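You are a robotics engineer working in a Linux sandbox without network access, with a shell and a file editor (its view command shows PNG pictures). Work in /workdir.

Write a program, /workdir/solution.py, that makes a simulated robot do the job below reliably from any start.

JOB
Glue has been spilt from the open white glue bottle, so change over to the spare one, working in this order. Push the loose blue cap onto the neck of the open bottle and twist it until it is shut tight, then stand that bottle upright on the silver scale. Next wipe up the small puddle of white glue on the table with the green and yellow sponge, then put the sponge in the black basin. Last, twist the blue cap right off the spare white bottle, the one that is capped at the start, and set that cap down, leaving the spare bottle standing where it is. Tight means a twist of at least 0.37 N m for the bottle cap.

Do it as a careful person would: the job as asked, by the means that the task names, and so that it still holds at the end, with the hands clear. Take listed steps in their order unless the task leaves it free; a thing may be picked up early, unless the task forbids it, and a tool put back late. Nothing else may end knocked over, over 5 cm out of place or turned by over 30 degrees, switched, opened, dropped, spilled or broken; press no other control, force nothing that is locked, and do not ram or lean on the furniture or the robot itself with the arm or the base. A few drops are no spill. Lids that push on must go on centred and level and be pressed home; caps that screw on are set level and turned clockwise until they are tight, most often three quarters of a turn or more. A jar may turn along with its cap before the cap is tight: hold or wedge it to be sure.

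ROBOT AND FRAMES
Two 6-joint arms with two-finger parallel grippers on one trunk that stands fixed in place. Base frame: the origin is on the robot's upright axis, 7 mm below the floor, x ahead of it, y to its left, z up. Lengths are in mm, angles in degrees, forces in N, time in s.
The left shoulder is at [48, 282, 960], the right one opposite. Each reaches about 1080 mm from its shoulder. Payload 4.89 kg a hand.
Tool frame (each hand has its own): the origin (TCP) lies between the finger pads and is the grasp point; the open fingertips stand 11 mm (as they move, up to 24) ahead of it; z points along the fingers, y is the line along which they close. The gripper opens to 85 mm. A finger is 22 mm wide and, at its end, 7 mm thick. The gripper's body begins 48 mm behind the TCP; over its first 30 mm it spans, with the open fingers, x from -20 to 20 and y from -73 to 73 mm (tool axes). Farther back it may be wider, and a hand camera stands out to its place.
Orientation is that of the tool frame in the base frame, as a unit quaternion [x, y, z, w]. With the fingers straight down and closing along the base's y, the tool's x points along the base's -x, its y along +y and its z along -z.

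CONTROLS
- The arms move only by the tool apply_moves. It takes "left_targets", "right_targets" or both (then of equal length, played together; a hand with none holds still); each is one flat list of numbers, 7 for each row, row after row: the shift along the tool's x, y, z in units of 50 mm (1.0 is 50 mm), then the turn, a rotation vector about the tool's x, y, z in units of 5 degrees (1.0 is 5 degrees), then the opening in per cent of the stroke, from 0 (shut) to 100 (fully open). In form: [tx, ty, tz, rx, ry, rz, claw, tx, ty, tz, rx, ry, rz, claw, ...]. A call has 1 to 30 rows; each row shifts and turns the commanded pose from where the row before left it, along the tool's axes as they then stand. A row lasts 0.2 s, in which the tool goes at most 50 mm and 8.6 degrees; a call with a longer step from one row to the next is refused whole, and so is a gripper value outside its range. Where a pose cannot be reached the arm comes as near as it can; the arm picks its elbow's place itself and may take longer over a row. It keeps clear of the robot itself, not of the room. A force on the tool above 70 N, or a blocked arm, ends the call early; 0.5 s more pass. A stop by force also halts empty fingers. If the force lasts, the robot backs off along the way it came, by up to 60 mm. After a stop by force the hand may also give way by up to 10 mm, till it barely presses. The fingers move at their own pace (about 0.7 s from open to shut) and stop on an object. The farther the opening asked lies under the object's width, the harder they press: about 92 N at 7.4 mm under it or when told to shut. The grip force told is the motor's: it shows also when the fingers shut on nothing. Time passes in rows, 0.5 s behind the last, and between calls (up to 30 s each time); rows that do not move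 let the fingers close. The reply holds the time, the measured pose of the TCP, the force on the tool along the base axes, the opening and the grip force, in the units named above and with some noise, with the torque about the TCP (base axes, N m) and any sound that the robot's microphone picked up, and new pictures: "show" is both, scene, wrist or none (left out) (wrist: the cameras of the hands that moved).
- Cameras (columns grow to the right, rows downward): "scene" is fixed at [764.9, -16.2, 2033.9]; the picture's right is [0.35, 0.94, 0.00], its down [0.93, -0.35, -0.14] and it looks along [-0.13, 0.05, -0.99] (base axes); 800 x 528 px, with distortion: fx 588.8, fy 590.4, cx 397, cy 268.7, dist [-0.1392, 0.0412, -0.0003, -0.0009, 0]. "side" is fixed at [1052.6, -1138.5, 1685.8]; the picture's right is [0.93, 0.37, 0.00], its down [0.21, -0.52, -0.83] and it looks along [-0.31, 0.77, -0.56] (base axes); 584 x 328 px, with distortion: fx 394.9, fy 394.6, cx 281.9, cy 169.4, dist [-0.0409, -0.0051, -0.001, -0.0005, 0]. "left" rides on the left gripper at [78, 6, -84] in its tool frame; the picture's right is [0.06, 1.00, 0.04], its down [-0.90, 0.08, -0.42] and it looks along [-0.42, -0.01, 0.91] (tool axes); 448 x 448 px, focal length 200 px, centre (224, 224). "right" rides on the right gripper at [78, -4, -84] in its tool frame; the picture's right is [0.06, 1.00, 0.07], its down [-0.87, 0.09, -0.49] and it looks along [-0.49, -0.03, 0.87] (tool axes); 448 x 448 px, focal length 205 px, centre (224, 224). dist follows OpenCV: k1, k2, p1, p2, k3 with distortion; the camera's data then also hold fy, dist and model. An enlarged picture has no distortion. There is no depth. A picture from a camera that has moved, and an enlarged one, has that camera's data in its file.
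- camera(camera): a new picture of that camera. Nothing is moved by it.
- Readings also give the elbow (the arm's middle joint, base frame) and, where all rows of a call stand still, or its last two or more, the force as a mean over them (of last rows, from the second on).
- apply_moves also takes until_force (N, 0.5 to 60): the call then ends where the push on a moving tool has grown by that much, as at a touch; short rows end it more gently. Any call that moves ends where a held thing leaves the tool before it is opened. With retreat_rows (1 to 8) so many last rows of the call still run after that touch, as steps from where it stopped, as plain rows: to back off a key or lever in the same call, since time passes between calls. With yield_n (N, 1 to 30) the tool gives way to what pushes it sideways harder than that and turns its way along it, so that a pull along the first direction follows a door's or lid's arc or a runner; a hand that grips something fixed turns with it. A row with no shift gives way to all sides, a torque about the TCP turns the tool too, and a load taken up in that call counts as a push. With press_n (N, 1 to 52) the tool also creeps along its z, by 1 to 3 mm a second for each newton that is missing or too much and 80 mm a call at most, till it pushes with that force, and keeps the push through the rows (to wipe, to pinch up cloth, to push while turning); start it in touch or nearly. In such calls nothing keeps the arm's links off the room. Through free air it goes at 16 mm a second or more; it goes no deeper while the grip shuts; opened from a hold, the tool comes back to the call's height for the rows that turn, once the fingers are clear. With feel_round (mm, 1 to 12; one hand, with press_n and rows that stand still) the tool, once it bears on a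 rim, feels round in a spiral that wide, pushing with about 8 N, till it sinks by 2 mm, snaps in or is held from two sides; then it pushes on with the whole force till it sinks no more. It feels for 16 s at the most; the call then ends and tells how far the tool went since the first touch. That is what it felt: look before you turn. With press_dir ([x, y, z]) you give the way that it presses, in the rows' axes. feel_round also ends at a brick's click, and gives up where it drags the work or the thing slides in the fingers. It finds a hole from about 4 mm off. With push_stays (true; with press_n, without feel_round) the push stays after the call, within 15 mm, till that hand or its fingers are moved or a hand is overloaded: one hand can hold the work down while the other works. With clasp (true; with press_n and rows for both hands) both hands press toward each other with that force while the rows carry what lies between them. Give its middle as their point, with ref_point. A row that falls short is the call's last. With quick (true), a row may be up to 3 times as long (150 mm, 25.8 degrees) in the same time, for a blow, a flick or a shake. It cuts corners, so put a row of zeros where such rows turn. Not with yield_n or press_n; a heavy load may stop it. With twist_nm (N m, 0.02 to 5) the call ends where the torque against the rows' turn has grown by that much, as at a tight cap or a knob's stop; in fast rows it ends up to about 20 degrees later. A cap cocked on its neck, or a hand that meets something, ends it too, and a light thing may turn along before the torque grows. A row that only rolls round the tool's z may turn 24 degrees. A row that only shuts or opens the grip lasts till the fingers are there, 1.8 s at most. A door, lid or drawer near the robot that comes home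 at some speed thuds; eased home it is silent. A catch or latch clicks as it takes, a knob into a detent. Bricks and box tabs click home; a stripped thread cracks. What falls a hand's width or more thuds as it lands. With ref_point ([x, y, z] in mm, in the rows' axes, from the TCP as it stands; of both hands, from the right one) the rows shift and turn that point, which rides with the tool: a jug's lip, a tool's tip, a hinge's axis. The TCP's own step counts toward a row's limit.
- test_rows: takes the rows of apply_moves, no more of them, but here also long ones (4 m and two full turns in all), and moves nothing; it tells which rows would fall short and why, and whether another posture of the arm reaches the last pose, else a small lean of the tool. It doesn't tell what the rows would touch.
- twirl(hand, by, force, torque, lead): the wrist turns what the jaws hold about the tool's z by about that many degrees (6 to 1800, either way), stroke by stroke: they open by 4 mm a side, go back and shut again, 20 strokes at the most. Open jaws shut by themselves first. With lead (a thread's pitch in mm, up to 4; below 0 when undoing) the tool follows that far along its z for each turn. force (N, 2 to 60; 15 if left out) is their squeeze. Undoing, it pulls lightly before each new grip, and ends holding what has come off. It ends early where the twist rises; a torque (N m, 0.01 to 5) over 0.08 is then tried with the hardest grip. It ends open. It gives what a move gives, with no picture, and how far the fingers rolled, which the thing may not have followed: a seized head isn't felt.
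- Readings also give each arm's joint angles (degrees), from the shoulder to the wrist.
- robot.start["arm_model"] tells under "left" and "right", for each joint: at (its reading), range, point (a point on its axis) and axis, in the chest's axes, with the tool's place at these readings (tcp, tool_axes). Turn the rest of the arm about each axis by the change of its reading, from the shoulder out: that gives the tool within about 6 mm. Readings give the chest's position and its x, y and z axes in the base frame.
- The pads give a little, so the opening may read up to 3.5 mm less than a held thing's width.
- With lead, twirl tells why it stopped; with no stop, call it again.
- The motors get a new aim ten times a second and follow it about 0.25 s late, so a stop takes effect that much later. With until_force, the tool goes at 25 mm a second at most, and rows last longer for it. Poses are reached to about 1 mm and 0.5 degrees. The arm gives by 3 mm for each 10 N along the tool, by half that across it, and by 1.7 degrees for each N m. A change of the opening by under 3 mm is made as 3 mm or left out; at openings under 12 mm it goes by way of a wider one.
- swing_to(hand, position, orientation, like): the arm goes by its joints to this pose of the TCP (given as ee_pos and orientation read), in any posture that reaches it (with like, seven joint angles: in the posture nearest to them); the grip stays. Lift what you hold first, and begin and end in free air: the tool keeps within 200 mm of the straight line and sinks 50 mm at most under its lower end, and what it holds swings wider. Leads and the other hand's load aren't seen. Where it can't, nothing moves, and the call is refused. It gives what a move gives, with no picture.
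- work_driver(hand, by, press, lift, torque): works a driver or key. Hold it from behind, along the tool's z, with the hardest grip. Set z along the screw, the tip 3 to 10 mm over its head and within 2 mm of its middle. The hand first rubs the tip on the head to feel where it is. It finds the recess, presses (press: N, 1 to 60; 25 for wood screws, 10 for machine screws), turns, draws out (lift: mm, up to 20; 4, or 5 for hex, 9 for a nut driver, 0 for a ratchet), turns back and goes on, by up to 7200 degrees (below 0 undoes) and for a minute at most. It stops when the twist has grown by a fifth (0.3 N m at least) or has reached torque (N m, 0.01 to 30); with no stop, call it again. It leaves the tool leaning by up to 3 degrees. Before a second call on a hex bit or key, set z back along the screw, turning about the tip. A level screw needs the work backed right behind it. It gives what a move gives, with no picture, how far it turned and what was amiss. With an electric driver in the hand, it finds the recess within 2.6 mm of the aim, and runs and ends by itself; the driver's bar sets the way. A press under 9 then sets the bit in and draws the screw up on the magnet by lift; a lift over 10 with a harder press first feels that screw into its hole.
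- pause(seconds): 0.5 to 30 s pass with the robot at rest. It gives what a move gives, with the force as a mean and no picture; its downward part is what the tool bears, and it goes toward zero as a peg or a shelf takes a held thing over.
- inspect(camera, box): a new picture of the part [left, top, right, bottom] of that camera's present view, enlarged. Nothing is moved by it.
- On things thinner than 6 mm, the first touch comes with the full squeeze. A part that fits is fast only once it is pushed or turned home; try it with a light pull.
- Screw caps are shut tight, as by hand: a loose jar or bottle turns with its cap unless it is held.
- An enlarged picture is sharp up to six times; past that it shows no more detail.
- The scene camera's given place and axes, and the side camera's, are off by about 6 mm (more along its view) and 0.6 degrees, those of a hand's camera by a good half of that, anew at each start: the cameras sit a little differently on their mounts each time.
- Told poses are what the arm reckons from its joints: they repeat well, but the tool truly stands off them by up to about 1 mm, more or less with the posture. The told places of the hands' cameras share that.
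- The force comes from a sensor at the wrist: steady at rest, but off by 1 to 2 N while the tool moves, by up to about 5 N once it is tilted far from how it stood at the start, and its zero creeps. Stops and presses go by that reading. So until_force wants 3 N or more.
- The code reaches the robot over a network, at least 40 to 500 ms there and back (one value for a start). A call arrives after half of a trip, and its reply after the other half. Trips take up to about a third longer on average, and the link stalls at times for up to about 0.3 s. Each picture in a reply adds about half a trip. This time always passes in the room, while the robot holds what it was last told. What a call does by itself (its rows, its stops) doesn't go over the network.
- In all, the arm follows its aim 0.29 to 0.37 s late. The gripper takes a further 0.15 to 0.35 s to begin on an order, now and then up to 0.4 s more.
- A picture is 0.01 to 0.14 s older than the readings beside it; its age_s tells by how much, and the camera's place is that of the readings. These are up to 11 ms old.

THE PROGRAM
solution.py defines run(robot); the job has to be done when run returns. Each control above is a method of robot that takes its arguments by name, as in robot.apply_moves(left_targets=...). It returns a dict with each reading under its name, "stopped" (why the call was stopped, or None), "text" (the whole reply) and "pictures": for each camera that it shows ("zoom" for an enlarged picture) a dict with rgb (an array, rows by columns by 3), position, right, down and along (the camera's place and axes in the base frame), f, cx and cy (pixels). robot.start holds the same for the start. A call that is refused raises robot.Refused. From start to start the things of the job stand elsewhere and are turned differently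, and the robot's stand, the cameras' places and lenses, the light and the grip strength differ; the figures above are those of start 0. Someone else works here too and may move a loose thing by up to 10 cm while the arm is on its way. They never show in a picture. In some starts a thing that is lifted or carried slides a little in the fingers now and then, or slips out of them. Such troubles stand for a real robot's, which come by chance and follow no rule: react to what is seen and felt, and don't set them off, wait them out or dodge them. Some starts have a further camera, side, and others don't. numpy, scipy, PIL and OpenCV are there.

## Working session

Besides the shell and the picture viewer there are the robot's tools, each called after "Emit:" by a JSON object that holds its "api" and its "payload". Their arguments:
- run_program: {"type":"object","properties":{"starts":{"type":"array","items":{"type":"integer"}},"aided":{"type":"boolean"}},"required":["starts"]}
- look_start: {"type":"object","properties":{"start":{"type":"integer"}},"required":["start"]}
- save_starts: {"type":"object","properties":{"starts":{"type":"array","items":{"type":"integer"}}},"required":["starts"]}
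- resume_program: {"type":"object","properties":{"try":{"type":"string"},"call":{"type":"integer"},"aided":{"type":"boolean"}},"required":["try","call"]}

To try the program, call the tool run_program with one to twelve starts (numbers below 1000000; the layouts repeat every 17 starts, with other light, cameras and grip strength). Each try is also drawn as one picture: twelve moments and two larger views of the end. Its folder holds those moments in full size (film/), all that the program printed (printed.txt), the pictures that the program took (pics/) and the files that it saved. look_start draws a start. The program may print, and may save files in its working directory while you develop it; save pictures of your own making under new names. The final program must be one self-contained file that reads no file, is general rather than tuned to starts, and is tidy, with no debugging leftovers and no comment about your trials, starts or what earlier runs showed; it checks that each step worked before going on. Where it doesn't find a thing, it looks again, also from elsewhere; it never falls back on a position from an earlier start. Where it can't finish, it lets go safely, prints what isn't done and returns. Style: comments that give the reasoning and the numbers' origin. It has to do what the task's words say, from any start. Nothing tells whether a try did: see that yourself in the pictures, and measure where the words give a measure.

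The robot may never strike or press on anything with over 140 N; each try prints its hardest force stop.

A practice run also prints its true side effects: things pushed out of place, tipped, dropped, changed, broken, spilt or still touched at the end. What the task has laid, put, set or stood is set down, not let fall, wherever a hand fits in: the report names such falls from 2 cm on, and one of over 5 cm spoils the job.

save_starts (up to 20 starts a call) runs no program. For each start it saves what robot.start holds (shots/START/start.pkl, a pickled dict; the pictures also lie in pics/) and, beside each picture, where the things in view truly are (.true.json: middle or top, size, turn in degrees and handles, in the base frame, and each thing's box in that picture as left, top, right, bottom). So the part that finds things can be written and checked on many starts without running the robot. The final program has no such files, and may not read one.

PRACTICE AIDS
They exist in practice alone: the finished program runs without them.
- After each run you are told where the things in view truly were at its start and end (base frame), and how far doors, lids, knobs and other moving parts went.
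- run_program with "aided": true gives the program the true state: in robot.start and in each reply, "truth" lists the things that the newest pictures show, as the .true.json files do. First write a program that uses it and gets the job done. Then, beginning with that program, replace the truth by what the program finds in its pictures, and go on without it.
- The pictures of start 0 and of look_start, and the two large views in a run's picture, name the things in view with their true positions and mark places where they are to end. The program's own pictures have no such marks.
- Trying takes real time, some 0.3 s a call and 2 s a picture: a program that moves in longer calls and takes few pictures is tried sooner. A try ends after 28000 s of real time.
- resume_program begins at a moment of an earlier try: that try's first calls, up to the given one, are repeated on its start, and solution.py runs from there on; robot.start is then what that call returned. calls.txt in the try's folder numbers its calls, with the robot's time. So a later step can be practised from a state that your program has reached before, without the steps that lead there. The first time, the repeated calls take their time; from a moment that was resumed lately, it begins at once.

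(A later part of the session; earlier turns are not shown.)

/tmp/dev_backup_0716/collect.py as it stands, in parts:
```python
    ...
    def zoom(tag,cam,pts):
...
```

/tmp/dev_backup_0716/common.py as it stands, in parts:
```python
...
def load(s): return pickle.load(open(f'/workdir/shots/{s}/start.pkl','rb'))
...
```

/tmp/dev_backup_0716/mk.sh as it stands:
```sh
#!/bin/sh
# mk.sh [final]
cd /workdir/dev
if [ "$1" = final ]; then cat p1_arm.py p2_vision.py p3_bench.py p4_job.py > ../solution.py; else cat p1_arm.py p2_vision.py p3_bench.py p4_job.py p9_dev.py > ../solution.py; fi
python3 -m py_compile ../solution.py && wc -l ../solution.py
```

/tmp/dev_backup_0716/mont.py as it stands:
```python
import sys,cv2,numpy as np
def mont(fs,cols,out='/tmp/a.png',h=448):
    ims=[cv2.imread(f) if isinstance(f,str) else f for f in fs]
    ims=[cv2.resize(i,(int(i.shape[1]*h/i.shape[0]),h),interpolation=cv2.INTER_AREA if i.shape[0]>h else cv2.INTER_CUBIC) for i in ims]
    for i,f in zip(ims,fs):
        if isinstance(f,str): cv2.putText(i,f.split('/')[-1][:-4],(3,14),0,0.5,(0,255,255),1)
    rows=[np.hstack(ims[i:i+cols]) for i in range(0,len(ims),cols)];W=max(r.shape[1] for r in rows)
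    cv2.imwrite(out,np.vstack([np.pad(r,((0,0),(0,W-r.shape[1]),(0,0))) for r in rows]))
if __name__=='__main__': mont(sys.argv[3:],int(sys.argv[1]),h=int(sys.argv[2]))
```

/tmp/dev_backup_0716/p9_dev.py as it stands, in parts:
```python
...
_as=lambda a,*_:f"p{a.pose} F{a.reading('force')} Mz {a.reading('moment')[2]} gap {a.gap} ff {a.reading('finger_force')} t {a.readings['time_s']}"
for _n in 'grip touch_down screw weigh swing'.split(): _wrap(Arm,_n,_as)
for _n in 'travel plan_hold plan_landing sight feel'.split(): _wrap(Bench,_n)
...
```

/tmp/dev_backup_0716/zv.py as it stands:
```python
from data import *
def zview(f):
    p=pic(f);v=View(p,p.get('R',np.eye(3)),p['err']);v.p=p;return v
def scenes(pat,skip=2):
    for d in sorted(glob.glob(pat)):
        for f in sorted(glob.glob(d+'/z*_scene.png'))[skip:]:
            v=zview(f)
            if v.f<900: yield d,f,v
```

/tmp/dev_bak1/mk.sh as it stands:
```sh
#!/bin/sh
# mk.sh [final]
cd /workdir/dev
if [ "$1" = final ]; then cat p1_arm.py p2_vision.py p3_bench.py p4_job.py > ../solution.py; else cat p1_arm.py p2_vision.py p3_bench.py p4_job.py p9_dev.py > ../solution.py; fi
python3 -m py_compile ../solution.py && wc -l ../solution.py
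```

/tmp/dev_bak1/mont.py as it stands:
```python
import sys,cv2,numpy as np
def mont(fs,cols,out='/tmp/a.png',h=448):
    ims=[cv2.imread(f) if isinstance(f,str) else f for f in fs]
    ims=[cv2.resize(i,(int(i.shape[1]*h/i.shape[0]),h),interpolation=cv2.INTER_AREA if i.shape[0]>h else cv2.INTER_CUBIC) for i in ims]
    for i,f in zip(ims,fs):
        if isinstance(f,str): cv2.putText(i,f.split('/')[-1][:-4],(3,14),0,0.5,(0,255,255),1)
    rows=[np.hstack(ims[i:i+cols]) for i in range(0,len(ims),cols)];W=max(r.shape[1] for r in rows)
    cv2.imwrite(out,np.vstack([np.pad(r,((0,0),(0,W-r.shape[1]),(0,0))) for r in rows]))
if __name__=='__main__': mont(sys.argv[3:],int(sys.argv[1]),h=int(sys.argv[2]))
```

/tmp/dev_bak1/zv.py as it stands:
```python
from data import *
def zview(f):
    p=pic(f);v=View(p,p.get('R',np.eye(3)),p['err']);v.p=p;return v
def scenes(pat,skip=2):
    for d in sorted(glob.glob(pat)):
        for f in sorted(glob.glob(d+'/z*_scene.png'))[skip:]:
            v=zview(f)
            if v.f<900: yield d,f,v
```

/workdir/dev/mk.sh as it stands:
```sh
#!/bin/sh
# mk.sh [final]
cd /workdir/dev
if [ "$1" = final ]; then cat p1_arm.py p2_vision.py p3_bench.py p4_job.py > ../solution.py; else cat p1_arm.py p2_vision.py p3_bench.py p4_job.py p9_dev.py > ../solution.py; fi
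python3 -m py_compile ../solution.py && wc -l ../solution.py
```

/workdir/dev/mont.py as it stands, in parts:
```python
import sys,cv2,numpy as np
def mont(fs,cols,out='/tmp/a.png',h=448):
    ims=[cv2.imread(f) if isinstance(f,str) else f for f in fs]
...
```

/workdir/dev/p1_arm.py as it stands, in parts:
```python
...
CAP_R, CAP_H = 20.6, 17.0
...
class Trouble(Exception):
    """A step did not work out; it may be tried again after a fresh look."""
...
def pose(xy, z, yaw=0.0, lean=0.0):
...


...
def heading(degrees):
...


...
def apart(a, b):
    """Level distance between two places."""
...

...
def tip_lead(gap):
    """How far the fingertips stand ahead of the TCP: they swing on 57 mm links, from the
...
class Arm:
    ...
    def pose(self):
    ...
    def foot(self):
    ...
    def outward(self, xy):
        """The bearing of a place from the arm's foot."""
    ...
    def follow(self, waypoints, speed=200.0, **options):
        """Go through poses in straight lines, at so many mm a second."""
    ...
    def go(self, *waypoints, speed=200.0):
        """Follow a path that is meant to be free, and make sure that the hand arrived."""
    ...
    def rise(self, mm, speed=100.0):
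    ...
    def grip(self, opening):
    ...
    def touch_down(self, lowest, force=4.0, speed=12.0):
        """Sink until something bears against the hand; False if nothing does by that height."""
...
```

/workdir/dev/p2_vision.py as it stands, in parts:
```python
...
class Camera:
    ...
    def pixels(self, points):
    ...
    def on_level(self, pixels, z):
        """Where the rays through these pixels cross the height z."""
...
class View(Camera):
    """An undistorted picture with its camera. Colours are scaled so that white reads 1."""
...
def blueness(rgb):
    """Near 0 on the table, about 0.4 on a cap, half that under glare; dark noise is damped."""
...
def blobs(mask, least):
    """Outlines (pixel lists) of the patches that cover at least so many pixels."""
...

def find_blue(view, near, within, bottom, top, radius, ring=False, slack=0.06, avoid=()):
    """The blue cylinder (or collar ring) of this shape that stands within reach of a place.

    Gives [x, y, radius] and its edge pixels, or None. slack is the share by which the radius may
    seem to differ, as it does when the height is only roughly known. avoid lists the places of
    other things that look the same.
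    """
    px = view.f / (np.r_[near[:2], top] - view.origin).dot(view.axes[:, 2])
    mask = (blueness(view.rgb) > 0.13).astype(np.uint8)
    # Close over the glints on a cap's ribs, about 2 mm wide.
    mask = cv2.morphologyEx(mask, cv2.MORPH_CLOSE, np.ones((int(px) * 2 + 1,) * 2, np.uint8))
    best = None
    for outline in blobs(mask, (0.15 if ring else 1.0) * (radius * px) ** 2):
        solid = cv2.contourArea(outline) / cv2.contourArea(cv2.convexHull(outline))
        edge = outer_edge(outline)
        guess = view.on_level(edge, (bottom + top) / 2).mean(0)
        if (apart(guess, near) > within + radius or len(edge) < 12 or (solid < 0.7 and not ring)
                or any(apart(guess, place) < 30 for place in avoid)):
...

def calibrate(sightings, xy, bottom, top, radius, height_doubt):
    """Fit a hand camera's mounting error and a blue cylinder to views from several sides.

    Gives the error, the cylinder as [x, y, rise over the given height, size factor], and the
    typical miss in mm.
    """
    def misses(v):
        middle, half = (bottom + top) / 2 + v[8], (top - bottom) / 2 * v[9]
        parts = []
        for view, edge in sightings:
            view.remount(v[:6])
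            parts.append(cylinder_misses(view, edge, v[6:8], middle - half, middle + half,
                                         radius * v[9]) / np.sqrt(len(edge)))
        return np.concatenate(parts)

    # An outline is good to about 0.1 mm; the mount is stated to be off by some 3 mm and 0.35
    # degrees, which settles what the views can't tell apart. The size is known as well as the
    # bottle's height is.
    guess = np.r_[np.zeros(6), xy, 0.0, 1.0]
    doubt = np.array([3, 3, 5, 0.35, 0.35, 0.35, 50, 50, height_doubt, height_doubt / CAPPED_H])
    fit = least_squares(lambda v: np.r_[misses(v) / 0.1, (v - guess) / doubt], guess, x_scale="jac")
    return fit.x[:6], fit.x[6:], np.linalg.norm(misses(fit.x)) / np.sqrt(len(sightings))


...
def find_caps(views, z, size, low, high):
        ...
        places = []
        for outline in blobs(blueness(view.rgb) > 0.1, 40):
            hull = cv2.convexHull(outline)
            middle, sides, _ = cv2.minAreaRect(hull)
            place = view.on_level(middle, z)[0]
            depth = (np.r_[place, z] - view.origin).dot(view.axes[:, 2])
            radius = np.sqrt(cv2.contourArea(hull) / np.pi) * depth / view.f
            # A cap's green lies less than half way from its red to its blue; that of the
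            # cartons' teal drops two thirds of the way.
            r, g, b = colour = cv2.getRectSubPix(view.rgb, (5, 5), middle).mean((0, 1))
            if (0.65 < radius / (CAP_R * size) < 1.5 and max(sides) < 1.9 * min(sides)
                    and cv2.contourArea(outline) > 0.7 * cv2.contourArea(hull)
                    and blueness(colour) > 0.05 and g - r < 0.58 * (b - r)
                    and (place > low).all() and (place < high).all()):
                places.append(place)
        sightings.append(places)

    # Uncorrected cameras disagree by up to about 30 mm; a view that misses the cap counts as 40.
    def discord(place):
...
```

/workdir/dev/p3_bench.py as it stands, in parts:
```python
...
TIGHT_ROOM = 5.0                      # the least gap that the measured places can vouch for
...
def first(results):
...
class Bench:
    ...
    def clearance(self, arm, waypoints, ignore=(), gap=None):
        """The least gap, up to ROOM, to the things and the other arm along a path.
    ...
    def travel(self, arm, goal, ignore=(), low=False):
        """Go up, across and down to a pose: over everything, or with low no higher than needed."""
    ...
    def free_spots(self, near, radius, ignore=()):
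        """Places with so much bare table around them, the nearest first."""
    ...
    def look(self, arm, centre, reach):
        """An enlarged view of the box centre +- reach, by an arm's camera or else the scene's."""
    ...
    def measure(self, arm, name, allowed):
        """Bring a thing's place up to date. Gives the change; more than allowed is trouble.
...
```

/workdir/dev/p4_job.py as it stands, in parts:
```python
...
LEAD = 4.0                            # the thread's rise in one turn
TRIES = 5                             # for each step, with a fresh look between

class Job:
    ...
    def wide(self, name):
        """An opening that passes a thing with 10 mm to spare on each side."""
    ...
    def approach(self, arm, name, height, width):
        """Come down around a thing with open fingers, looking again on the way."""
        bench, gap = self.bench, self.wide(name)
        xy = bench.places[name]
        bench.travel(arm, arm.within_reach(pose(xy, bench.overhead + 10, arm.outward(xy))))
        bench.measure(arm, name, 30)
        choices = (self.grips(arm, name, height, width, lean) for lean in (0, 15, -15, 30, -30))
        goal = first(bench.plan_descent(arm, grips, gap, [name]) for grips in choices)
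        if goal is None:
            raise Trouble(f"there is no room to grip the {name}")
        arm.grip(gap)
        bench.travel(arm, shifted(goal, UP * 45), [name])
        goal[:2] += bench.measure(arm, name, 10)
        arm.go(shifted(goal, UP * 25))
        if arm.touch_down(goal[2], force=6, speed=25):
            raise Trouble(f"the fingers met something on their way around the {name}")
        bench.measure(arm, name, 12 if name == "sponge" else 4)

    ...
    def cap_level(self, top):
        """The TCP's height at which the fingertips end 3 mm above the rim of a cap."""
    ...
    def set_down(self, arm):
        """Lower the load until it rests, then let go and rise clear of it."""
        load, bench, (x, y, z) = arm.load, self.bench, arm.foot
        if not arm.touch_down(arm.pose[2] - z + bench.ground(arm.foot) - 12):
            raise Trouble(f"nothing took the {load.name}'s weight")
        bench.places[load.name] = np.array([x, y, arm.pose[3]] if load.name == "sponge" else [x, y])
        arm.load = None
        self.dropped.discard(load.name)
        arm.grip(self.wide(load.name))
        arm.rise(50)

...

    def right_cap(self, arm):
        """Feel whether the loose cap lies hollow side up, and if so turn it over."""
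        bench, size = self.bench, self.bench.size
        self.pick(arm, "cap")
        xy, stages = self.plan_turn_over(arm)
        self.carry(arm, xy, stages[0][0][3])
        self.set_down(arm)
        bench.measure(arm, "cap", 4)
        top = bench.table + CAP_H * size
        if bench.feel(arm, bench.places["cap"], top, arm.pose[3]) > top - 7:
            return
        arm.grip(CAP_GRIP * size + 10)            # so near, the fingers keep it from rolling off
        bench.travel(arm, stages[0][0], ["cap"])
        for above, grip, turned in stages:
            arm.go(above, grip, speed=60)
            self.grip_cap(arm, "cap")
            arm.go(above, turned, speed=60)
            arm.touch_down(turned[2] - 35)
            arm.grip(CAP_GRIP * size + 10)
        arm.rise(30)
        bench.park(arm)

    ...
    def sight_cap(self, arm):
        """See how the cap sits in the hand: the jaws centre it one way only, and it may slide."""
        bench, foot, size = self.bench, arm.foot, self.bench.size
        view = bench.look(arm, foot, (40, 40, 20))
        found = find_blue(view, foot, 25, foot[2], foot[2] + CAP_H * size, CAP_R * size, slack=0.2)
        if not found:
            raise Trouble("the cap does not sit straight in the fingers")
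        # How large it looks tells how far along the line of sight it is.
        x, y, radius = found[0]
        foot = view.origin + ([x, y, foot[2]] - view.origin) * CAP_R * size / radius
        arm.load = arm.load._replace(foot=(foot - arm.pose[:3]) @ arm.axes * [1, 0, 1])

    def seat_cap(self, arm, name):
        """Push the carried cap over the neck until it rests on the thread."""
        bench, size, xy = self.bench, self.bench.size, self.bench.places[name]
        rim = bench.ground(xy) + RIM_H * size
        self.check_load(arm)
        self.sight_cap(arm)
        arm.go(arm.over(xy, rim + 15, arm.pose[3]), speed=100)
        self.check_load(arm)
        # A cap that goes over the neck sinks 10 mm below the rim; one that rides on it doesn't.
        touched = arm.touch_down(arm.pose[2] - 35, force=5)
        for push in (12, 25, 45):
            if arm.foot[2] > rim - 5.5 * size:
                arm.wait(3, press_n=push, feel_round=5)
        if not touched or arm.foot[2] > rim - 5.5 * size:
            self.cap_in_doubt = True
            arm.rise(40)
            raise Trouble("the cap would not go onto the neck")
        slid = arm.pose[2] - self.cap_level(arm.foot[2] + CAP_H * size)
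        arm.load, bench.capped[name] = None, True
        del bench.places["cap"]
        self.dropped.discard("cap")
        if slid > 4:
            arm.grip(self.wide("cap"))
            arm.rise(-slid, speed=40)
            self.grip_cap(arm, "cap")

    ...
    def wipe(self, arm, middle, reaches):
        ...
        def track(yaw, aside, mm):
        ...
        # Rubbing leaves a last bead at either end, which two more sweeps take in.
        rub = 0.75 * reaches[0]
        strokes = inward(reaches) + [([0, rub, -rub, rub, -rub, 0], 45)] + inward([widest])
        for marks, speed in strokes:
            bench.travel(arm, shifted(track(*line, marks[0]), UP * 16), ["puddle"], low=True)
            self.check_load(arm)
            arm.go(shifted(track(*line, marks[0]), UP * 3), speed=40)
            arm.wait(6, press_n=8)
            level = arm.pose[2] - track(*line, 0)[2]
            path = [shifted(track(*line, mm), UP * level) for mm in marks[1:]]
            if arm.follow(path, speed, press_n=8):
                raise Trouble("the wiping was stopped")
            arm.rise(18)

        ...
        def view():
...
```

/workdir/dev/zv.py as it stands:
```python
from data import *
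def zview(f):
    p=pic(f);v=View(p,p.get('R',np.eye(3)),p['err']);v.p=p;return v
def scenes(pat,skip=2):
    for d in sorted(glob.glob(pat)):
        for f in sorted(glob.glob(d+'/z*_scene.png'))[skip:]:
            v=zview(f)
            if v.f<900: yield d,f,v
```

Emit:
{"api": "resume_program", "payload": {"try": "026_start106", "call": 62, "aided": true}}

```text
start 106: the program ran to its end; ended at 108 s after 7 calls; force stops 0; side effects: glue bottle/cap is still touched; sponge was laid on the spill, not wiped over it; picture: runs/027_start106/film.png
truly, at the start (base frame, mm): glue bottle middle [814.0, 275.0, 902.0], turned 107.0 degrees; kitchen scale pan top [739.0, 486.0, 825.0], turned -86.0 degrees; sponge middle [668.0, -61.0, 823.0]; black basin top [741.0, -299.0, 810.0], turned -92.0 degrees; glue bottle middle [798.0, -15.0, 902.0], turned 161.0 degrees; bottle cap middle [637.0, 306.0, 815.0], turned -133.0 degrees; kitchen scale tare button middle [632.0, 418.0, 827.0], slid to -0.0 (shut 0.0, open 2.0); bottle cap middle [798.0, -15.0, 992.0], turned 161.0 degrees
truly, at the end (base frame, mm): glue bottle middle [814.0, 275.0, 902.0], turned 107.0 degrees; kitchen scale pan top [739.0, 486.0, 825.0], turned -86.0 degrees; sponge middle [668.0, -61.0, 823.0]; black basin top [741.0, -299.0, 810.0], turned -92.0 degrees; glue bottle middle [798.0, -15.0, 902.0], turned 161.0 degrees; bottle cap middle [638.0, 309.0, 1118.0], turned -143.0 degrees; kitchen scale tare button middle [632.0, 418.0, 827.0], slid to -0.0 (shut 0.0, open 2.0); kitchen scale middle [720.0, 484.0, 816.0], turned -86.0 degrees; basin middle [741.0, -299.0, 876.0], turned -92.0 degrees; bottle cap middle [798.0, -15.0, 992.0], turned 161.0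 degrees; crumpled tissue middle [676.0, -362.0, 823.0], turned -92.0 degrees; outer dust flap middle [905.0, 355.0, 808.0], turned to 0.0 degrees (shut 0.0, open 90.0); tuck flap middle [885.0, 80.0, 818.0], turned to 0.0 degrees (shut 0.0, open 90.0); tuck flap middle [889.0, 77.0, 820.0], turned to 0.0 degrees (shut 0.0, open 90.0); tuck flap middle [878.0, 548.0, 807.0], turned to 0.0 degrees (shut 0.0, open 90.0); outer side panel middle [978.0, 330.0, 808.0], turned to 180.0 degrees (shut 180.0, open 90.0)
truly, parts that move: kitchen scale tare button slides from 0 (shut) to 2 (open) mm: -0 at the start, -0 to -0 on the way, -0 at the end; outer dust flap turns from 0 (shut) to 90 (open) degrees: 0 at the start, 0 to 0 on the way, 0 at the end; tuck flap turns from 0 (shut) to 90 (open) degrees: 0 at the start, 0 to 0 on the way, 0 at the end; tuck flap turns from 0 (shut) to 90 (open) degrees: 0 at the start, 0 to 0 on the way, 0 at the end; outer side panel turns from 180 (shut) to 90 (open) degrees: 180 at the start, 180 to 180 on the way, 180 at the end; lid panel turns from 0 (shut) to -90 (open) degrees: 0.2 at the start, 0.2 to 0.2 on the way, 0.2 at the end; lid panel turns from 0 (shut) to -90 (open) degrees: 0.1 at the start, 0.1 to 0.1 on the way, 0.1 at the end; lid panel turns from 0 (shut) to -90 (open) degrees: 0.1 at the start, 0.1 to 0.1 on the way, 0.1 at the end
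a {'ee_pos': [637.4, 306.4, 832.3], 'force': [0.2, -0.1, 0.6], 'moment': [0.02, 0.04, 0.01], 'finger_gap': 42.0, 'finger_force': 72.0} None [([637.0, 307.0, 815.0], 0), ([798.0, -15.0, 992.0], 0)]
b {'ee_pos': [637.4, 305.9, 851.9], 'force': [-0.1, 0.1, -0.2], 'moment': [-0.02, -0.01, -0.01], 'finger_gap': 42.0, 'finger_force': 71.8} None [([638.0, 306.0, 835.0], 0), ([798.0, -15.0, 992.0], 0)]
c {'ee_pos': [636.8, 305.8, 972.4], 'force': [-0.1, 0.4, -0.3], 'moment': [-0.07, 0.0, -0.01], 'finger_gap': 42.0, 'finger_force': 66.0} None [([637.0, 306.0, 993.0], 2), ([798.0, -15.0, 992.0], 0)]
d {'ee_pos': [636.5, 305.9, 1092.1], 'force': [-0.2, 0.0, -0.1], 'moment': [0.01, -0.01, -0.01], 'finger_gap': 42.5, 'finger_force': 49.5} None [([638.0, 309.0, 1118.0], 28), ([798.0, -15.0, 992.0], 0)]
```

```bash
cd /workdir && dev/mk.sh final; cat dev/data.py | head -40; cat dev/common.py; cat > dev/t_hand.py <<'E'
import sys,json,glob,re,numpy as np,cv2
sys.path.insert(0,'/workdir');sys.path.insert(0,'/workdir/dev')
exec(''.join(open('/workdir/dev/'+f).read() for f in('p1_arm.py','p2_vision.py')))
from mont import mont
def P(f):
    p=json.load(open(f[:-4]+'.json'));p['rgb']=cv2.imread(f)[...,::-1];return p
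def hand(f):
    import os
    d=os.path.dirname(f);d=d if d.endswith('pics') else d+'/pics'
    p=P(f);p0=P(d+'/000_left.png');C=lambda p:np.array([p[k] for k in('right','down','along')]).T
    R=C(p)@C(p0).T@np.diag([-1.,1,-1]);return View(p),np.array(p['position'])-R@[78,6,-84]
if __name__=='__main__':
  ims=[]
  for f,s in(('103/pics/095',1),('103/pics/149',1),('103/pics/200',1),('104/pics/097',.875),('104/pics/150',.875)):
    v,tcp=hand('runs/026_start'+f+'_zoom.png');foot=tcp-[0,0,25]
    print(f,(find_blue(v,foot,25,foot[2],foot[2]+17*s,20.6*s,slack=.2) or [None])[0],foot)
    ims.append(np.clip(v.rgb[...,::-1]**.5*230,0,255).astype(np.uint8));b=blueness(v.rgb)
    ims.append(np.dstack([np.clip(b*600,0,255)]*2+[(b>.13)*255]).astype(np.uint8))
  mont(ims[::2]+ims[1::2],5,h=270)
E
python3 dev/t_hand.py
```

```text
1630 ../solution.py
import glob,json,cv2,numpy as np,time
exec(open('/workdir/dev/p1_arm.py').read()+open('/workdir/dev/p2_vision.py').read())
from common import pic,truth
np.set_printoptions(precision=1,suppress=True,linewidth=200)
RUNS=sorted(glob.glob('/workdir/runs/01[12]_*'))
def view(d,tag,err=np.zeros(6)):
    p=pic(f'{d}/c_{tag}.png');return View(p,p.get('R',np.eye(3)),err)
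def facts(d):
    n=int(d.split('start')[1]);T=truth(n%17);th=lambda k:[x for x in T if x['name']==k]
    bs=sorted(th('glue bottle'),key=lambda x:-x['centre'][1]);z0,z1=bs[0]['foot_top_z'];pan=th('kitchen scale pan')[0]
    c=np.array(th('sponge')[0]['corners']);e=max([c[1]-c[0],c[2]-c[1]],key=np.linalg.norm)
    s=np.mean([bs[0]['size'][2]/191,pan['size'][0]/156.7,pan['size'][1]/150.3])
    return dict(n=n,z0=z0,s=s,open=np.array(bs[0]['centre'][:2]),spare=np.array(bs[-1]['centre'][:2]),cap=np.array(min(th('bottle cap'),key=lambda x:x['centre'][2])['centre'][:2]),
      sponge=np.r_[th('sponge')[0]['centre'][:2],(bearing(e)+90)%180-90],basin=np.array(th('black basin')[0]['top'][:2]),scale=np.r_[np.array(pan['top'][:2])-19*s*heading(pan['yaw']+90),pan['yaw']+90],pan=np.array(pan['top']))
LOW,HIGH=(450,-650),(950,650)
import pickle,json,cv2,numpy as np
def load(s): return pickle.load(open(f'/workdir/shots/{s}/start.pkl','rb'))
def truth(s):
    out=[]
    import glob
    for f in sorted(glob.glob(f'/workdir/shots/{s}/pics/*.true.json')):
        out+=json.load(open(f))['things']
    return out
def project(c,P):
    P=np.asarray(P,float)-c['position']
    z=P@c['along'];x=P@c['right']/z;y=P@c['down']/z
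    if c.get('dist') is not None:
        k1,k2,p1,p2,k3=c['dist'];r2=x*x+y*y;k=1+k1*r2+k2*r2**2+k3*r2**3
        x,y=x*k+2*p1*x*y+p2*(r2+2*x*x),y*k+p1*(r2+2*y*y)+2*p2*x*y
    return np.stack([c['cx']+c['f']*x,c['cy']+c.get('fy',c['f'])*y],-1)
def top(c,z,x0,x1,y0,y1,res):
    X,Y=np.meshgrid(np.arange(x0,x1,res),np.arange(y0,y1,res),indexing='ij')
    uv=project(c,np.stack([X,Y,np.full_like(X,z,dtype=float)],-1)).astype(np.float32)
    return cv2.remap(c['rgb'],uv[...,0],uv[...,1],cv2.INTER_LINEAR)
def pic(path):
    c=json.load(open(path[:-4]+'.json'));c={k:(np.array(v) if isinstance(v,list) else v) for k,v in c.items()}
    c['rgb']=cv2.imread(path)[...,::-1].copy();return c
def ray(c,uv):
    K=np.array([[c['f'],0,c['cx']],[0,c.get('fy',c['f']),c['cy']],[0,0,1.]])
    n=cv2.undistortPoints(np.array(uv,float).reshape(-1,1,2),K,np.array(c.get('dist',np.zeros(5)),float)).reshape(-1,2)
    return n[:,:1]*c['right']+n[:,1:]*c['down']+c['along']
def onplane(c,uv,z):
    d=ray(c,uv);return c['position']+d*((z-c['position'][2])/d[:,2:])
103/pics/095 None [ 747.06149414  219.56468064 1062.6019207 ]
103/pics/149 None [ 747.03621696  219.20500624 1066.5669705 ]
103/pics/200 [737.68870508 217.36371628  22.24821708] [ 750.31393606  220.45719886 1065.7735869 ]
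104/pics/097 None [693.22564072 169.93120636 940.04052108]
104/pics/150 [689.09024223 159.32583984  18.18779768] [692.581146   171.19733172 941.05234692]
```

View /tmp/a.png

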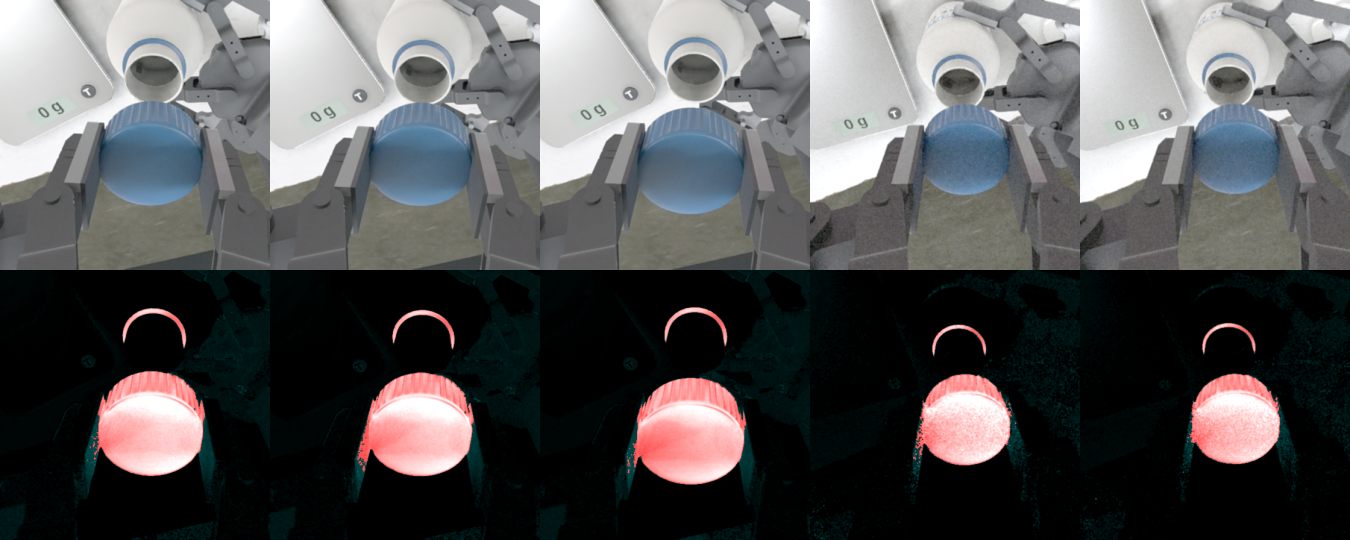

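```bash
cd /workdir && python3 - <<'E'
import sys; sys.path.insert(0,'dev'); from ed import *
sub(V,'''def find_blue(view, near, within, bottom, top, radius, ring=False, slack=0.06, avoid=()):''','''def find_blue(view, near, within, bottom, top, radius, ring=False, slack=0.06, avoid=(), hue=0.13):''')
sub(V,'''    mask = (blueness(view.rgb) > 0.13).astype(np.uint8)
''','''    mask = (blueness(view.rgb) > hue).astype(np.uint8)
''')
E
cat > dev/t_hand2.py <<'E'
from t_hand import *
import t_hand
np.set_printoptions(precision=1,suppress=True,linewidth=250)
cases=[]
for d in sorted(glob.glob('/workdir/runs/02[0-5]_*')):
    T=open(d+'/log.txt').read()
    for m in re.finditer(r'sight_cap L\n *pic (\S+)',T):
        p=P(f'{d}/{m[1]}.png');R=np.array(p['R']);v=View(p,R,np.array(p['err']));s=p['size']
        cases.append((d[-11:],v,np.array(p['tcp'][:3]),s,R))
for d in sorted(glob.glob('/workdir/runs/026_*')):
    for f in sorted(glob.glob(d+'/pics/*zoom.png')):
        p=json.load(open(f[:-4]+'.json'))
        if 400<p['f']<620 and 150<p['cy']<200 and 200<p['cx']<260 and p['along'][2]<-.8:
            v,tcp=hand(f);C=lambda p:np.array([p[k] for k in('right','down','along')]).T
            R=C(p)@C(P(d+'/pics/000_left.png')).T@np.diag([-1.,1,-1])
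            cases.append((d[-3:]+f[-13:-9],v,tcp,(tcp[2]-67)/(812+214.5),R))
for tag,v,tcp,s,R in cases:
    foot=tcp+R@[0,0,tip_lead(42.4*s)+3];out=[]
    u=v.pixels(foot+[0,0,17*s]).astype(int);b=blueness(v.rgb)
    for hue in(.13,.17,.21,.25,.29):
        f=find_blue(v,foot,25,foot[2],foot[2]+17*s,20.6*s,slack=.2,hue=hue)
        if f:
            x,y,r=f[0];g=((v.origin+([x,y,foot[2]]-v.origin)*20.6*s/r)-foot)@R;out.append('%5.1f %5.1f %5.1f'%tuple(g))
        else: out.append(' '*8+'-'+' '*8)
    print(tag.ljust(12),'%.2f %.2f'%tuple(np.percentile(b[b>.13],[25,50])),*out,sep=' |')
E
cd dev && python3 t_hand2.py
```

```text
020_start47  |0.24 0.29 |  0.8   0.1  -0.6 | -0.1   0.2   0.6 | -0.8   0.3   1.5 | -1.1   0.2   2.0 | -2.1   0.2   3.3
021_start35  |0.23 0.28 | -0.7   0.0  -0.0 | -1.6   0.2   1.3 | -2.0   0.3   2.0 | -2.6   0.4   2.8 |        -        
021_start51  |0.22 0.25 | -0.7   0.1   1.6 | -1.6  -0.0   2.8 | -2.1  -0.0   3.5 |        -         |        -        
021_start52  |0.21 0.24 |  1.2  -0.1  -6.0 |  0.6  -0.1  -5.2 |  0.1  -0.2  -4.6 |        -         |        -        
021_start53  |0.24 0.27 |  1.0  -0.2  -7.5 |  0.3  -0.1  -6.4 | -0.5  -0.0  -5.3 | -1.1  -0.0  -4.4 |        -        
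021_start54  |0.21 0.25 |  0.8   0.0  -0.1 |  0.3   0.1   0.7 | -0.7   0.1   2.0 |        -         |        -        
021_start56  |0.21 0.24 |  0.9   0.4  -2.7 |  0.2   0.4  -1.7 | -0.5   0.4  -0.7 |        -         |        -        
021_start57  |0.28 0.34 |  0.7   0.6  -0.5 |  0.1   0.5   0.5 | -0.5   0.5   1.4 | -1.1   0.5   2.3 |        -        
021_start58  |0.24 0.28 |  1.6  -0.5  -2.1 | -0.4   0.1   0.6 | -1.2   0.3   1.6 | -2.0   0.4   2.7 |        -        
021_start60  |0.20 0.23 | -0.5  -0.1  -0.7 | -1.4  -0.1   0.4 | -2.5   0.0   2.0 |        -         |        -        
021_start61  |0.20 0.22 | -0.6  -0.0   1.1 | -1.3  -0.1   2.2 | -2.6   0.0   4.2 |        -         |        -        
/023_start1  |0.25 0.31 | -1.2   0.4   1.2 | -1.7   0.4   1.9 | -2.5   0.6   3.0 | -3.5   0.8   4.3 |        -        
023_start57  |0.28 0.34 |  0.8   0.3  -1.6 |  0.2   0.3  -0.8 | -0.4   0.3   0.2 | -1.0   0.3   1.2 |        -        
024_start63  |0.25 0.30 |  1.6  -0.3  -1.3 |  0.7  -0.1  -0.0 | -0.2   0.0   1.2 | -1.0   0.1   2.3 |        -        
025_start62  |0.21 0.25 |  0.4  -0.3  -1.5 | -0.2  -0.2  -0.6 | -0.8  -0.2   0.3 |        -         |        -        
025_start65  |0.23 0.28 | -0.6   0.3   2.2 | -1.3   0.1   3.1 | -2.3   0.2   4.5 | -9.0   0.2  12.2 |        -        
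102/075      |0.29 0.32 |        -         |        -         |        -         |        -         |        -        
102/095      |0.28 0.34 | -0.4   0.6  -7.3 | -2.5   1.2  -4.3 | -3.0   1.2  -3.7 | -3.6   1.1  -3.0 | -4.2   1.0  -2.1
102/128      |0.27 0.31 |        -         |        -         |  6.9   0.6 -13.8 |        -         |        -        
103/051      |0.30 0.34 |        -         |        -         |        -         |        -         |        -        
103/074      |0.35 0.40 |        -         |        -         |        -         |        -         |        -        
105/079      |0.31 0.34 |        -         |        -         |        -         |        -         |        -        
105/130      |0.24 0.27 |  3.6   4.3 -11.0 |  3.6   4.1 -10.9 |  3.5   4.2 -10.8 |  3.8   3.8 -11.3 |        -        
106/048      |0.32 0.34 |        -         |        -         |        -         |        -         |        -        
106/074      |0.23 0.25 |        -         |        -         |        -         |        -         |        -        
106/093      |0.24 0.26 |        -         |        -         |        -         |        -         |        -        
107/093      |0.25 0.28 |  7.7   2.9  -8.4 |  7.1   3.0  -7.5 |  6.4   2.9  -6.4 |        -         |        -        
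107/126      |0.26 0.29 |        -         |        -         |        -         |        -         |        -        
109/052      |0.25 0.28 |        -         |        -         |        -         |        -         |        -        
109/075      |0.24 0.27 |        -         |        -         |        -         |        -         |        -        
109/094      |0.23 0.26 |  8.1   3.2 -11.4 |  7.5   3.2 -10.6 |  6.7   3.2  -9.5 |        -         |        -        
109/127      |0.22 0.24 |        -         |        -         |        -         |        -         |        -        
110/051      |0.23 0.29 |        -         |        -         |        -         |        -         |        -        
110/107      |0.21 0.23 |        -         |        -         |        -         |        -         |        -        
111/096      |0.22 0.25 | -0.6   7.4  -4.0 | -1.3   7.4  -2.9 | -2.1   7.5  -1.8 |        -         |        -        
112/049      |0.32 0.37 |-15.9  13.3  24.0 |-16.5  13.3  24.9 |-17.0  13.4  25.6 |-17.6  13.4  26.3 |-18.3  13.5  27.4
112/076      |0.32 0.35 |        -         |        -         |        -         |        -         |        -        
112/096      |0.25 0.30 | -2.1   6.5   6.6 | -3.2   6.7   8.3 | -3.9   6.7   9.3 | -4.7   6.6  10.5 |        -        
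112/128      |0.24 0.27 |  7.3   6.7  -7.5 |  6.9   6.7  -6.9 |  6.7   6.8  -6.6 |        -         |        -        
113/110      |0.20 0.22 |        -         |        -         |        -         |        -         |        -        
```

```bash
cd /workdir && for s in 51 52 53 56; do echo == $s; grep -o "= z[0-9.]* s[0-9.]*" runs/021_start$s/log.txt | tail -1; grep -B4 "] lift L cap" runs/021_start$s/log.txt | grep "= p" | head -1; grep -A9 "] sight_cap" runs/021_start$s/log.txt | grep "= " | cut -c1-140; done; python3 dev/mont.py 4 280 $(for s in 51 52 53 56; do echo runs/021_start$s/$(grep -A1 "] sight_cap" runs/021_start$s/log.txt | grep -o "z[0-9]*_left").png; done)
```

```text
== 51
= z822.7 s0.996
     = p[642.2 183.7 848.9 -21.9   0.1] F[ 0.5 -0.3  2.2] Mz 0.01 gap 42.3 ff 66.7 t 167.6
   = cap w42.3 f[-0.5  0.  26.3]
== 52
= z816.0 s1.005
    = p[636.5 249.3 841.1  28.5   0.3] F[-0.3  0.1  0.6] Mz 0.0 gap 62.5 ff 0.1 t 102.3
   = cap w42.0 f[ 1.3 -0.  19. ]
== 53
= z717.8 s0.868
     = p[611.7 210.7 743.  -81.1  -0. ] F[-0.3  0.5 -0.3] Mz 0.0 gap 36.8 ff 84.9 t 253.1
   = cap w36.8 f[ 1.  -0.  18.5]
== 56
= z801.3 s0.998
     = p[622.3 216.5 825.9 -50.1   0. ] F[0.2 0.1 0.3] Mz 0.0 gap 42.0 ff 44.2 t 103.8
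   = cap w42.0 f[ 0.8  0.  22.6]
```

View /tmp/a.png

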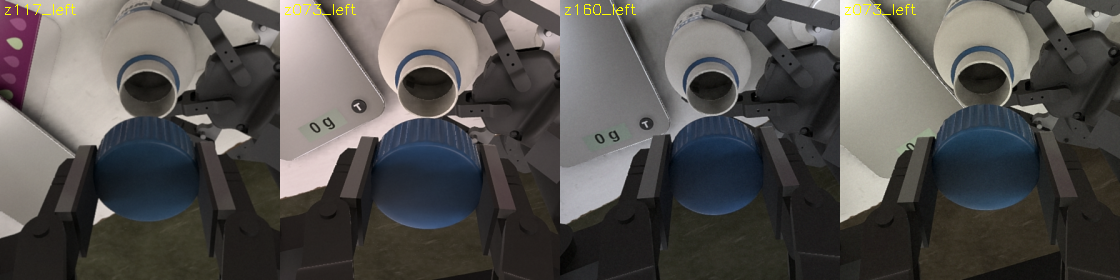

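```bash
cd /workdir && python3 - <<'E'
import re,glob,numpy as np
for d in sorted(glob.glob('runs/02[0-5]_*')):
    T=open(d+'/log.txt').read()
    if '] sight_cap' not in T: continue
    a,b=T.rsplit('] sight_cap',1)
    z,s=map(float,re.findall(r'= z([\d.]+) s([\d.]+)',a)[-1])
    f=np.array(re.search(r'f\[([^\]]*)\]',b)[1].split(),float)
    p=np.array(re.search(r'= p\[([^\]]*)\]',b)[1].split(),float)
    print(d[-11:],f,'tcp-rim %.1f'%(p[2]-z-191*s),'foot-rim %.1f'%(p[2]-z-191*s-f[2]),'s',s,re.search(r'ff (\S+)',b)[1])
E
```

```text
020_start47 [ 0.8  0.  25.1] tcp-rim 16.4 foot-rim -8.7 s 0.906 79.2
021_start35 [-0.7 -0.  24.9] tcp-rim 25.2 foot-rim 0.3 s 1.007 71.9
021_start51 [-0.5  0.  26.3] tcp-rim 16.2 foot-rim -10.1 s 0.996 64.4
021_start52 [ 1.3 -0.  19. ] tcp-rim 9.4 foot-rim -9.6 s 1.005 47.8
021_start53 [ 1.  -0.  18.5] tcp-rim 21.3 foot-rim 2.8 s 0.868 82.2
021_start54 [ 0.9  0.  25.6] tcp-rim 17.0 foot-rim -8.6 s 0.877 81.4
021_start56 [ 0.8  0.  22.6] tcp-rim 23.3 foot-rim 0.7 s 0.998 44.7
021_start57 [ 0.8  0.  24.5] tcp-rim 15.0 foot-rim -9.5 s 1.007 69.4
021_start58 [ 1.7 -0.  23. ] tcp-rim 25.8 foot-rim 2.8 s 0.964 51.1
021_start60 [-0.6 -0.  24.5] tcp-rim 13.8 foot-rim -10.7 s 1.003 63.8
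021_start61 [-0.6 -0.  26.9] tcp-rim 16.7 foot-rim -10.2 s 0.873 49.4
/023_start1 [-1.1  0.  26.2] tcp-rim 15.8 foot-rim -10.4 s 1.001 68.9
023_start57 [ 0.8  0.  23.4] tcp-rim 14.5 foot-rim -8.9 s 1.007 69.1
024_start63 [ 1.6 -0.  24. ] tcp-rim 24.7 foot-rim 0.7 s 0.961 86.5
025_start62 [ 0.3 -0.  23.9] tcp-rim 14.1 foot-rim -9.8 s 0.982 82.9
025_start65 [-0.4  0.  27.1] tcp-rim 16.4 foot-rim -10.7 s 0.981 94.3
```

```bash
cd /workdir && python3 - <<'E'
import sys; sys.path.insert(0,'dev'); from ed import *
sub(V,'''    other things that look the same.
    """''','''    other things that look the same. hue is the least blueness that counts.
    """''')
sub(V,'''def calibrate(sightings''','''def find_cap_on_edge(view, ground, size):
    """Place of a cap that stands on its edge like a wheel, and the heading of its axle."""
    spokes, axle = heading(np.arange(0, 360, 10)), ground + CAP_R * size

    def extents(pixels):
        return (view.on_level(pixels, axle) @ spokes).max(0)

    def misses(place, outline):
        rim = np.c_[np.outer(spokes[0], heading(place[2] + 90)), spokes[1]] * CAP_R * size
        hubs = place[:2] + np.outer([-0.5, 0.5], heading(place[2])) * CAP_H * size
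        rims = np.vstack([rim + [*hub, axle] for hub in hubs])
        return extents(view.pixels(rims)) - extents(outline)

    for outline in blobs(blueness(view.rgb) > 0.1, 200):
        for way in (0, 60, 120):
            guess = np.r_[view.on_level(outline, axle).mean(0), way]
            fit = least_squares(misses, guess, args=(outline,))
            if np.abs(fit.fun).max() < 3:             # a cap that lies flat misses by twice that
                return fit.x
    return None


def calibrate(sightings''')
sub(V,'''            # cartons' teal drops two thirds of the way.
''','''            # cartons' teal drops two thirds of the way. On its edge it is 2.4 times as long as wide.
'''.replace("On its edge it is 2.4 times as long as wide.","On its edge, a cap's sides are as 2.4 to 1."))
sub(V,"max(sides) < 1.9 * min(sides)","max(sides) < 2.7 * min(sides)")
sub(J,'''        bench.measure(arm, name, 30)
        choices''','''        if name == "cap":
            self.topple_cap(arm)
        bench.measure(arm, name, 30)
        choices''')
sub(J,'''    def right_cap(self, arm):''','''    def topple_cap(self, arm):
        """If the loose cap stands on its edge, nudge it over toward the barer side."""
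        bench, near = self.bench, self.bench.places["cap"]
        ground = bench.ground(near)
        view = bench.look(arm, [*near, ground + CAP_R], (60, 60, CAP_R))
        place = find_cap_on_edge(view, ground, bench.size)
        if place is None:
            return
        self.dropped.add("cap")
        spots = bench.free_spots(place, CAP_R, ["cap"])

        def crowding(way):
            return min((apart(spot, place[:2] + 45 * heading(way)) for spot in spots), default=0)

        # Pushed 8 mm under its top it tips before it slides, and falls within some 20 mm.
        z = ground + 2 * CAP_R * bench.size - 8 + tip_lead(0)
        square = arm.outward(place) + (place[2] - arm.outward(place)) % 90
        for way in sorted((place[2], place[2] + 180), key=crowding):
            for yaw in (square, square - 90):
                path = [pose(place[:2] + mm * heading(way), z, yaw) for mm in (-28, 12)]
                if bench.clearance(arm, path, ["cap"], 0) > TIGHT_ROOM:
                    arm.grip(0)
                    bench.travel(arm, path[0], ["cap"])
                    arm.follow(path[1:], 25, until_force=8)
                    raise Trouble("the cap stood on its edge")
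        raise Trouble("the cap stands on its edge with no room to tip it over")

    def right_cap(self, arm):''')
sub(J,'''        if not arm.touch_down(arm.pose[2] - z + bench.ground(arm.foot) - 12):
''','''        # It may have slid up by the length of the pads, about 40 mm.
        if not arm.touch_down(arm.pose[2] - z + bench.ground(arm.foot) - 40):
''')
sub(J,'''        found = find_blue(view, foot, 25, foot[2], foot[2] + CAP_H * size, CAP_R * size, slack=0.2)
''','''        # The pads beside it catch some of its colour, so it takes a deeper blue to part them.
        found = first(find_blue(view, foot, 25, foot[2], foot[2] + CAP_H * size, CAP_R * size,
                                slack=0.2, hue=hue) for hue in (0.17, 0.21, 0.25, 0.13))
''')
sub(J,'''        self.sight_cap(arm)
        arm.go(''','''        self.sight_cap(arm)
        slid = arm.pose[2] - self.cap_level(arm.foot[2] + CAP_H * size)
        if slid < -10:                            # the fingertips would land on the collar
            raise Trouble("the cap has slid too far into the fingers")
        arm.go(''')
sub(J,'''        slid = arm.pose[2] - self.cap_level(arm.foot[2] + CAP_H * size)
        arm.load, bench.capped[name] = None, True
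''','''        arm.load, bench.capped[name] = None, True
''')
sub(J,'''        if slid > 4:
            arm.grip(self.wide("cap"))
            arm.rise(-slid, speed=40)
''','''        if abs(slid) > 4 or apart(arm.pose, xy) > 4:              # it has to turn about its middle
            arm.grip(self.wide("cap"))
            arm.go(pose(xy, arm.pose[2] - slid, arm.pose[3]), speed=40)
''')
sub(J,'''            level = arm.pose[2] - track(*line, 0)[2]
''','''            level = arm.pose[2] - track(*line, 0)[2]
            if arm.pose[2] - tip_lead(arm.gap) < bench.table + 2:
                raise Trouble("the sponge has slid up between the fingers")
''')
sub(J,"TRIES = 5 ","TRIES = 6 ")
E
grep -n "_wrap(Arm" dev/p9_dev.py; sed -i "s/'grip touch_down screw weigh swing'/'grip touch_down screw weigh swing wait'/" dev/p9_dev.py; dev/mk.sh final;  awk 'length > 100 {print FILENAME":"FNR": "length": "$0}' solution.py
cat > dev/t_edge.py <<'E'
from t_hand import *
np.set_printoptions(precision=1,suppress=True,linewidth=250)
for f,s in(('103/pics/095',1),('103/pics/149',1),('103/pics/200',1),('104/pics/097',.875),('104/pics/150',.875)):
    v,tcp=hand('/workdir/runs/026_start'+f+'_zoom.png');foot=tcp-[0,0,25]
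    print(f,*[(find_blue(v,foot,25,foot[2],foot[2]+17*s,20.6*s,slack=.2,hue=h) or [None])[0] for h in(.13,.17,.21,.25)])
import scipy.optimize as so
log=[]
def least_squares(*a,**k):
    r=so.least_squares(*a,**k);log.append(np.abs(r.fun).max());return r
for n in(132,158,184,210,67):
    log.clear();print(n,find_cap_on_edge(View(P(f'/workdir/runs/026_start106/pics/{n:03d}_zoom.png')),806,1.0),np.round(log,1))
import time
for d in sorted(glob.glob('/workdir/runs/02[0-5]_*')):
    T=open(d+'/log.txt').read();o=[]
    for m in re.finditer(r'\] approach . cap.*\n.*\n(?:.*say.*\n)*.*sight . cap 20\n *pic (\S+)',T):
        p=P(f'{d}/{m[1]}.png');v=View(p,np.array(p['R']),np.array(p['err']));log.clear();t=time.time()
        r=find_cap_on_edge(v,p['table'],p['size']);o.append(f'{r} {min(log+[99]):.1f}')
    print(d[-7:],*o,end='; ')
E
cd dev; python3 t_edge.py; ls t*.py; grep -ln find_caps t*.py
```

```text
29:for _n in 'grip touch_down screw weigh swing'.split(): _wrap(Arm,_n,_as)
1688 ../solution.py
103/pics/095 None [737.8 214.3  20.8] [737.8 214.3  20.6] [737.9 214.4  20.5]
103/pics/149 None [739.7 213.5  20.5] [739.7 213.2  20.3] [739.7 213.3  20.1]
103/pics/200 [737.7 217.4  22.2] [737.6 216.6  21.7] [737.6 216.6  21.6] [737.7 216.7  21.4]
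104/pics/097 None [689.1 158.5  18.1] [689.2 158.4  17.9] [689.2 158.4  17.7]
104/pics/150 [689.1 159.3  18.2] [689.1 159.3  18.1] [689.1 159.3  17.9] [689.1 159.1  17.6]
132 [585.9 302.6  94.1] []
158 [585.7 302.8  94.1] []
184 [585.7 302.8 -85.9] []
210 [585.9 302.5 -85.9] []
67 None []
start47 None 99.0 None 99.0; start35 None 99.0; start51 None 99.0; start52 None 99.0; start53 None 99.0; start54 None 99.0; start56 None 99.0; start57 None 99.0; start58 None 99.0; start60 None 99.0; start61 None 99.0; _start0 None 99.0; _start1 None 99.0; _start4 None 99.0; start56 None 99.0; start57 None 99.0; start58 None 99.0; _start1 None 99.0 None 99.0 None 99.0 None 99.0 None 99.0 None 99.0; start56 None 99.0 None 99.0 None 99.0 None 99.0 None 99.0; start57 None 99.0 None 99.0 None 99.0; start62 None 99.0 None 99.0 None 99.0; start63 None 99.0 None 99.0 None 99.0 None 99.0 None 99.0; start62 None 99.0 None 99.0 None 99.0; start65 None 99.0; start67 None 99.0; t1.py
t2.py
t3.py
t_edge.py
t_hand.py
t_hand2.py
```

```bash
cd /workdir && sed -i 's/^for n in(132/import t_hand;t_hand.least_squares=least_squares\nfor n in(132/' dev/t_edge.py && cd dev && python3 t_edge.py | tail -6 | sed 's/None //g'; echo; cat t3.py | head -30; cd ..; for s in 52 56; do echo == $s; sed -n '/] lift L cap/,/] tighten/p' runs/021_start$s/log.txt | grep "truth.*cap\|travel L" | cut -c1-110| head -8; done
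```

```text
132 [585.9 302.6  94.1] [10.8  1. ]
158 [585.7 302.8  94.1] [10.8  1.1]
184 [585.7 302.8 -85.9] [1.]
210 [585.9 302.5 -85.9] [1.]
67 [8.4 8.4 8.5]
start47 7.6 7.5; start35 8.5; start51 7.8; start52 8.2; start53 7.1; start54 6.8; start56 7.9; start57 9.4; start58 7.6; start60 8.0; start61 6.8; _start0 8.5; _start1 8.1; _start4 8.1; start56 7.6; start57 8.7; start58 8.1; _start1 8.3 8.8 8.2 8.8 8.2 8.3; start56 7.9 5.4 5.3 5.4 5.4; start57 8.7 8.8 8.7; start62 99.0 7.8 8.0; start63 99.0 7.9 8.3 8.0 8.1; start62 99.0 8.1 8.0; start65 8.0; start67 6.6; 
from zv import *
def fb(view, table, size, low, high):
    plan = Plan(view, table + BASIN_H * size, np.array(low) - 200, np.array(high) + 200, 2.5)
    pale, r = np.clip(plan.grey, 0.12, 0.3), 174 * size
    place, score = plan.peak(plan.ring_mean(pale, r, r + 6) - plan.ring_mean(pale, r - 6, r)
                             - 0.5*plan.ring_mean(pale - 0.12, 0, r - 10))
    return place,score
last=None
for d,f,v in scenes('/workdir/runs/01[48]_*'):
    F=facts(d);z,s=v.p['table'],v.p['size']
    if d!=last: print();print(d[-8:],end=' ');last=d
    a=find_basin(v,z,s,LOW,HIGH);b,sc=fb(v,z,s,LOW,HIGH)
    print((a-F['basin']).astype(int),(b-F['basin']).astype(int),'%.2f'%sc,end=' | ')
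== 52
       truth[60] bottle cap [636.0, 249.0, 844.0] -123.0 1
  [60] travel L [ 739.5  214.  1091.5  157.     0. ]
      truth[61] bottle cap [739.0, 214.0, 1081.0] 3.0 0
      truth[65] bottle cap [740.0, 214.0, 1081.0] 3.0 0
     truth[74] bottle cap [739.0, 214.0, 1030.0] 3.0 1
      truth[75] bottle cap [739.0, 214.0, 1006.0] 3.0 0
== 56
       truth[60] bottle cap [622.0, 217.0, 830.0] -40.0 0
  [60] travel L [ 717.   200.5 1075.3  155.7    0. ]
      truth[61] bottle cap [682.0, 206.0, 1054.0] 88.0 0
      truth[62] bottle cap [719.0, 201.0, 1060.0] 166.0 0
     truth[74] bottle cap [716.0, 202.0, 1013.0] 166.0 0
      truth[75] bottle cap [716.0, 202.0, 999.0] 166.0 0
     truth[76] bottle cap [718.0, 201.0, 989.0] 166.0 0
```

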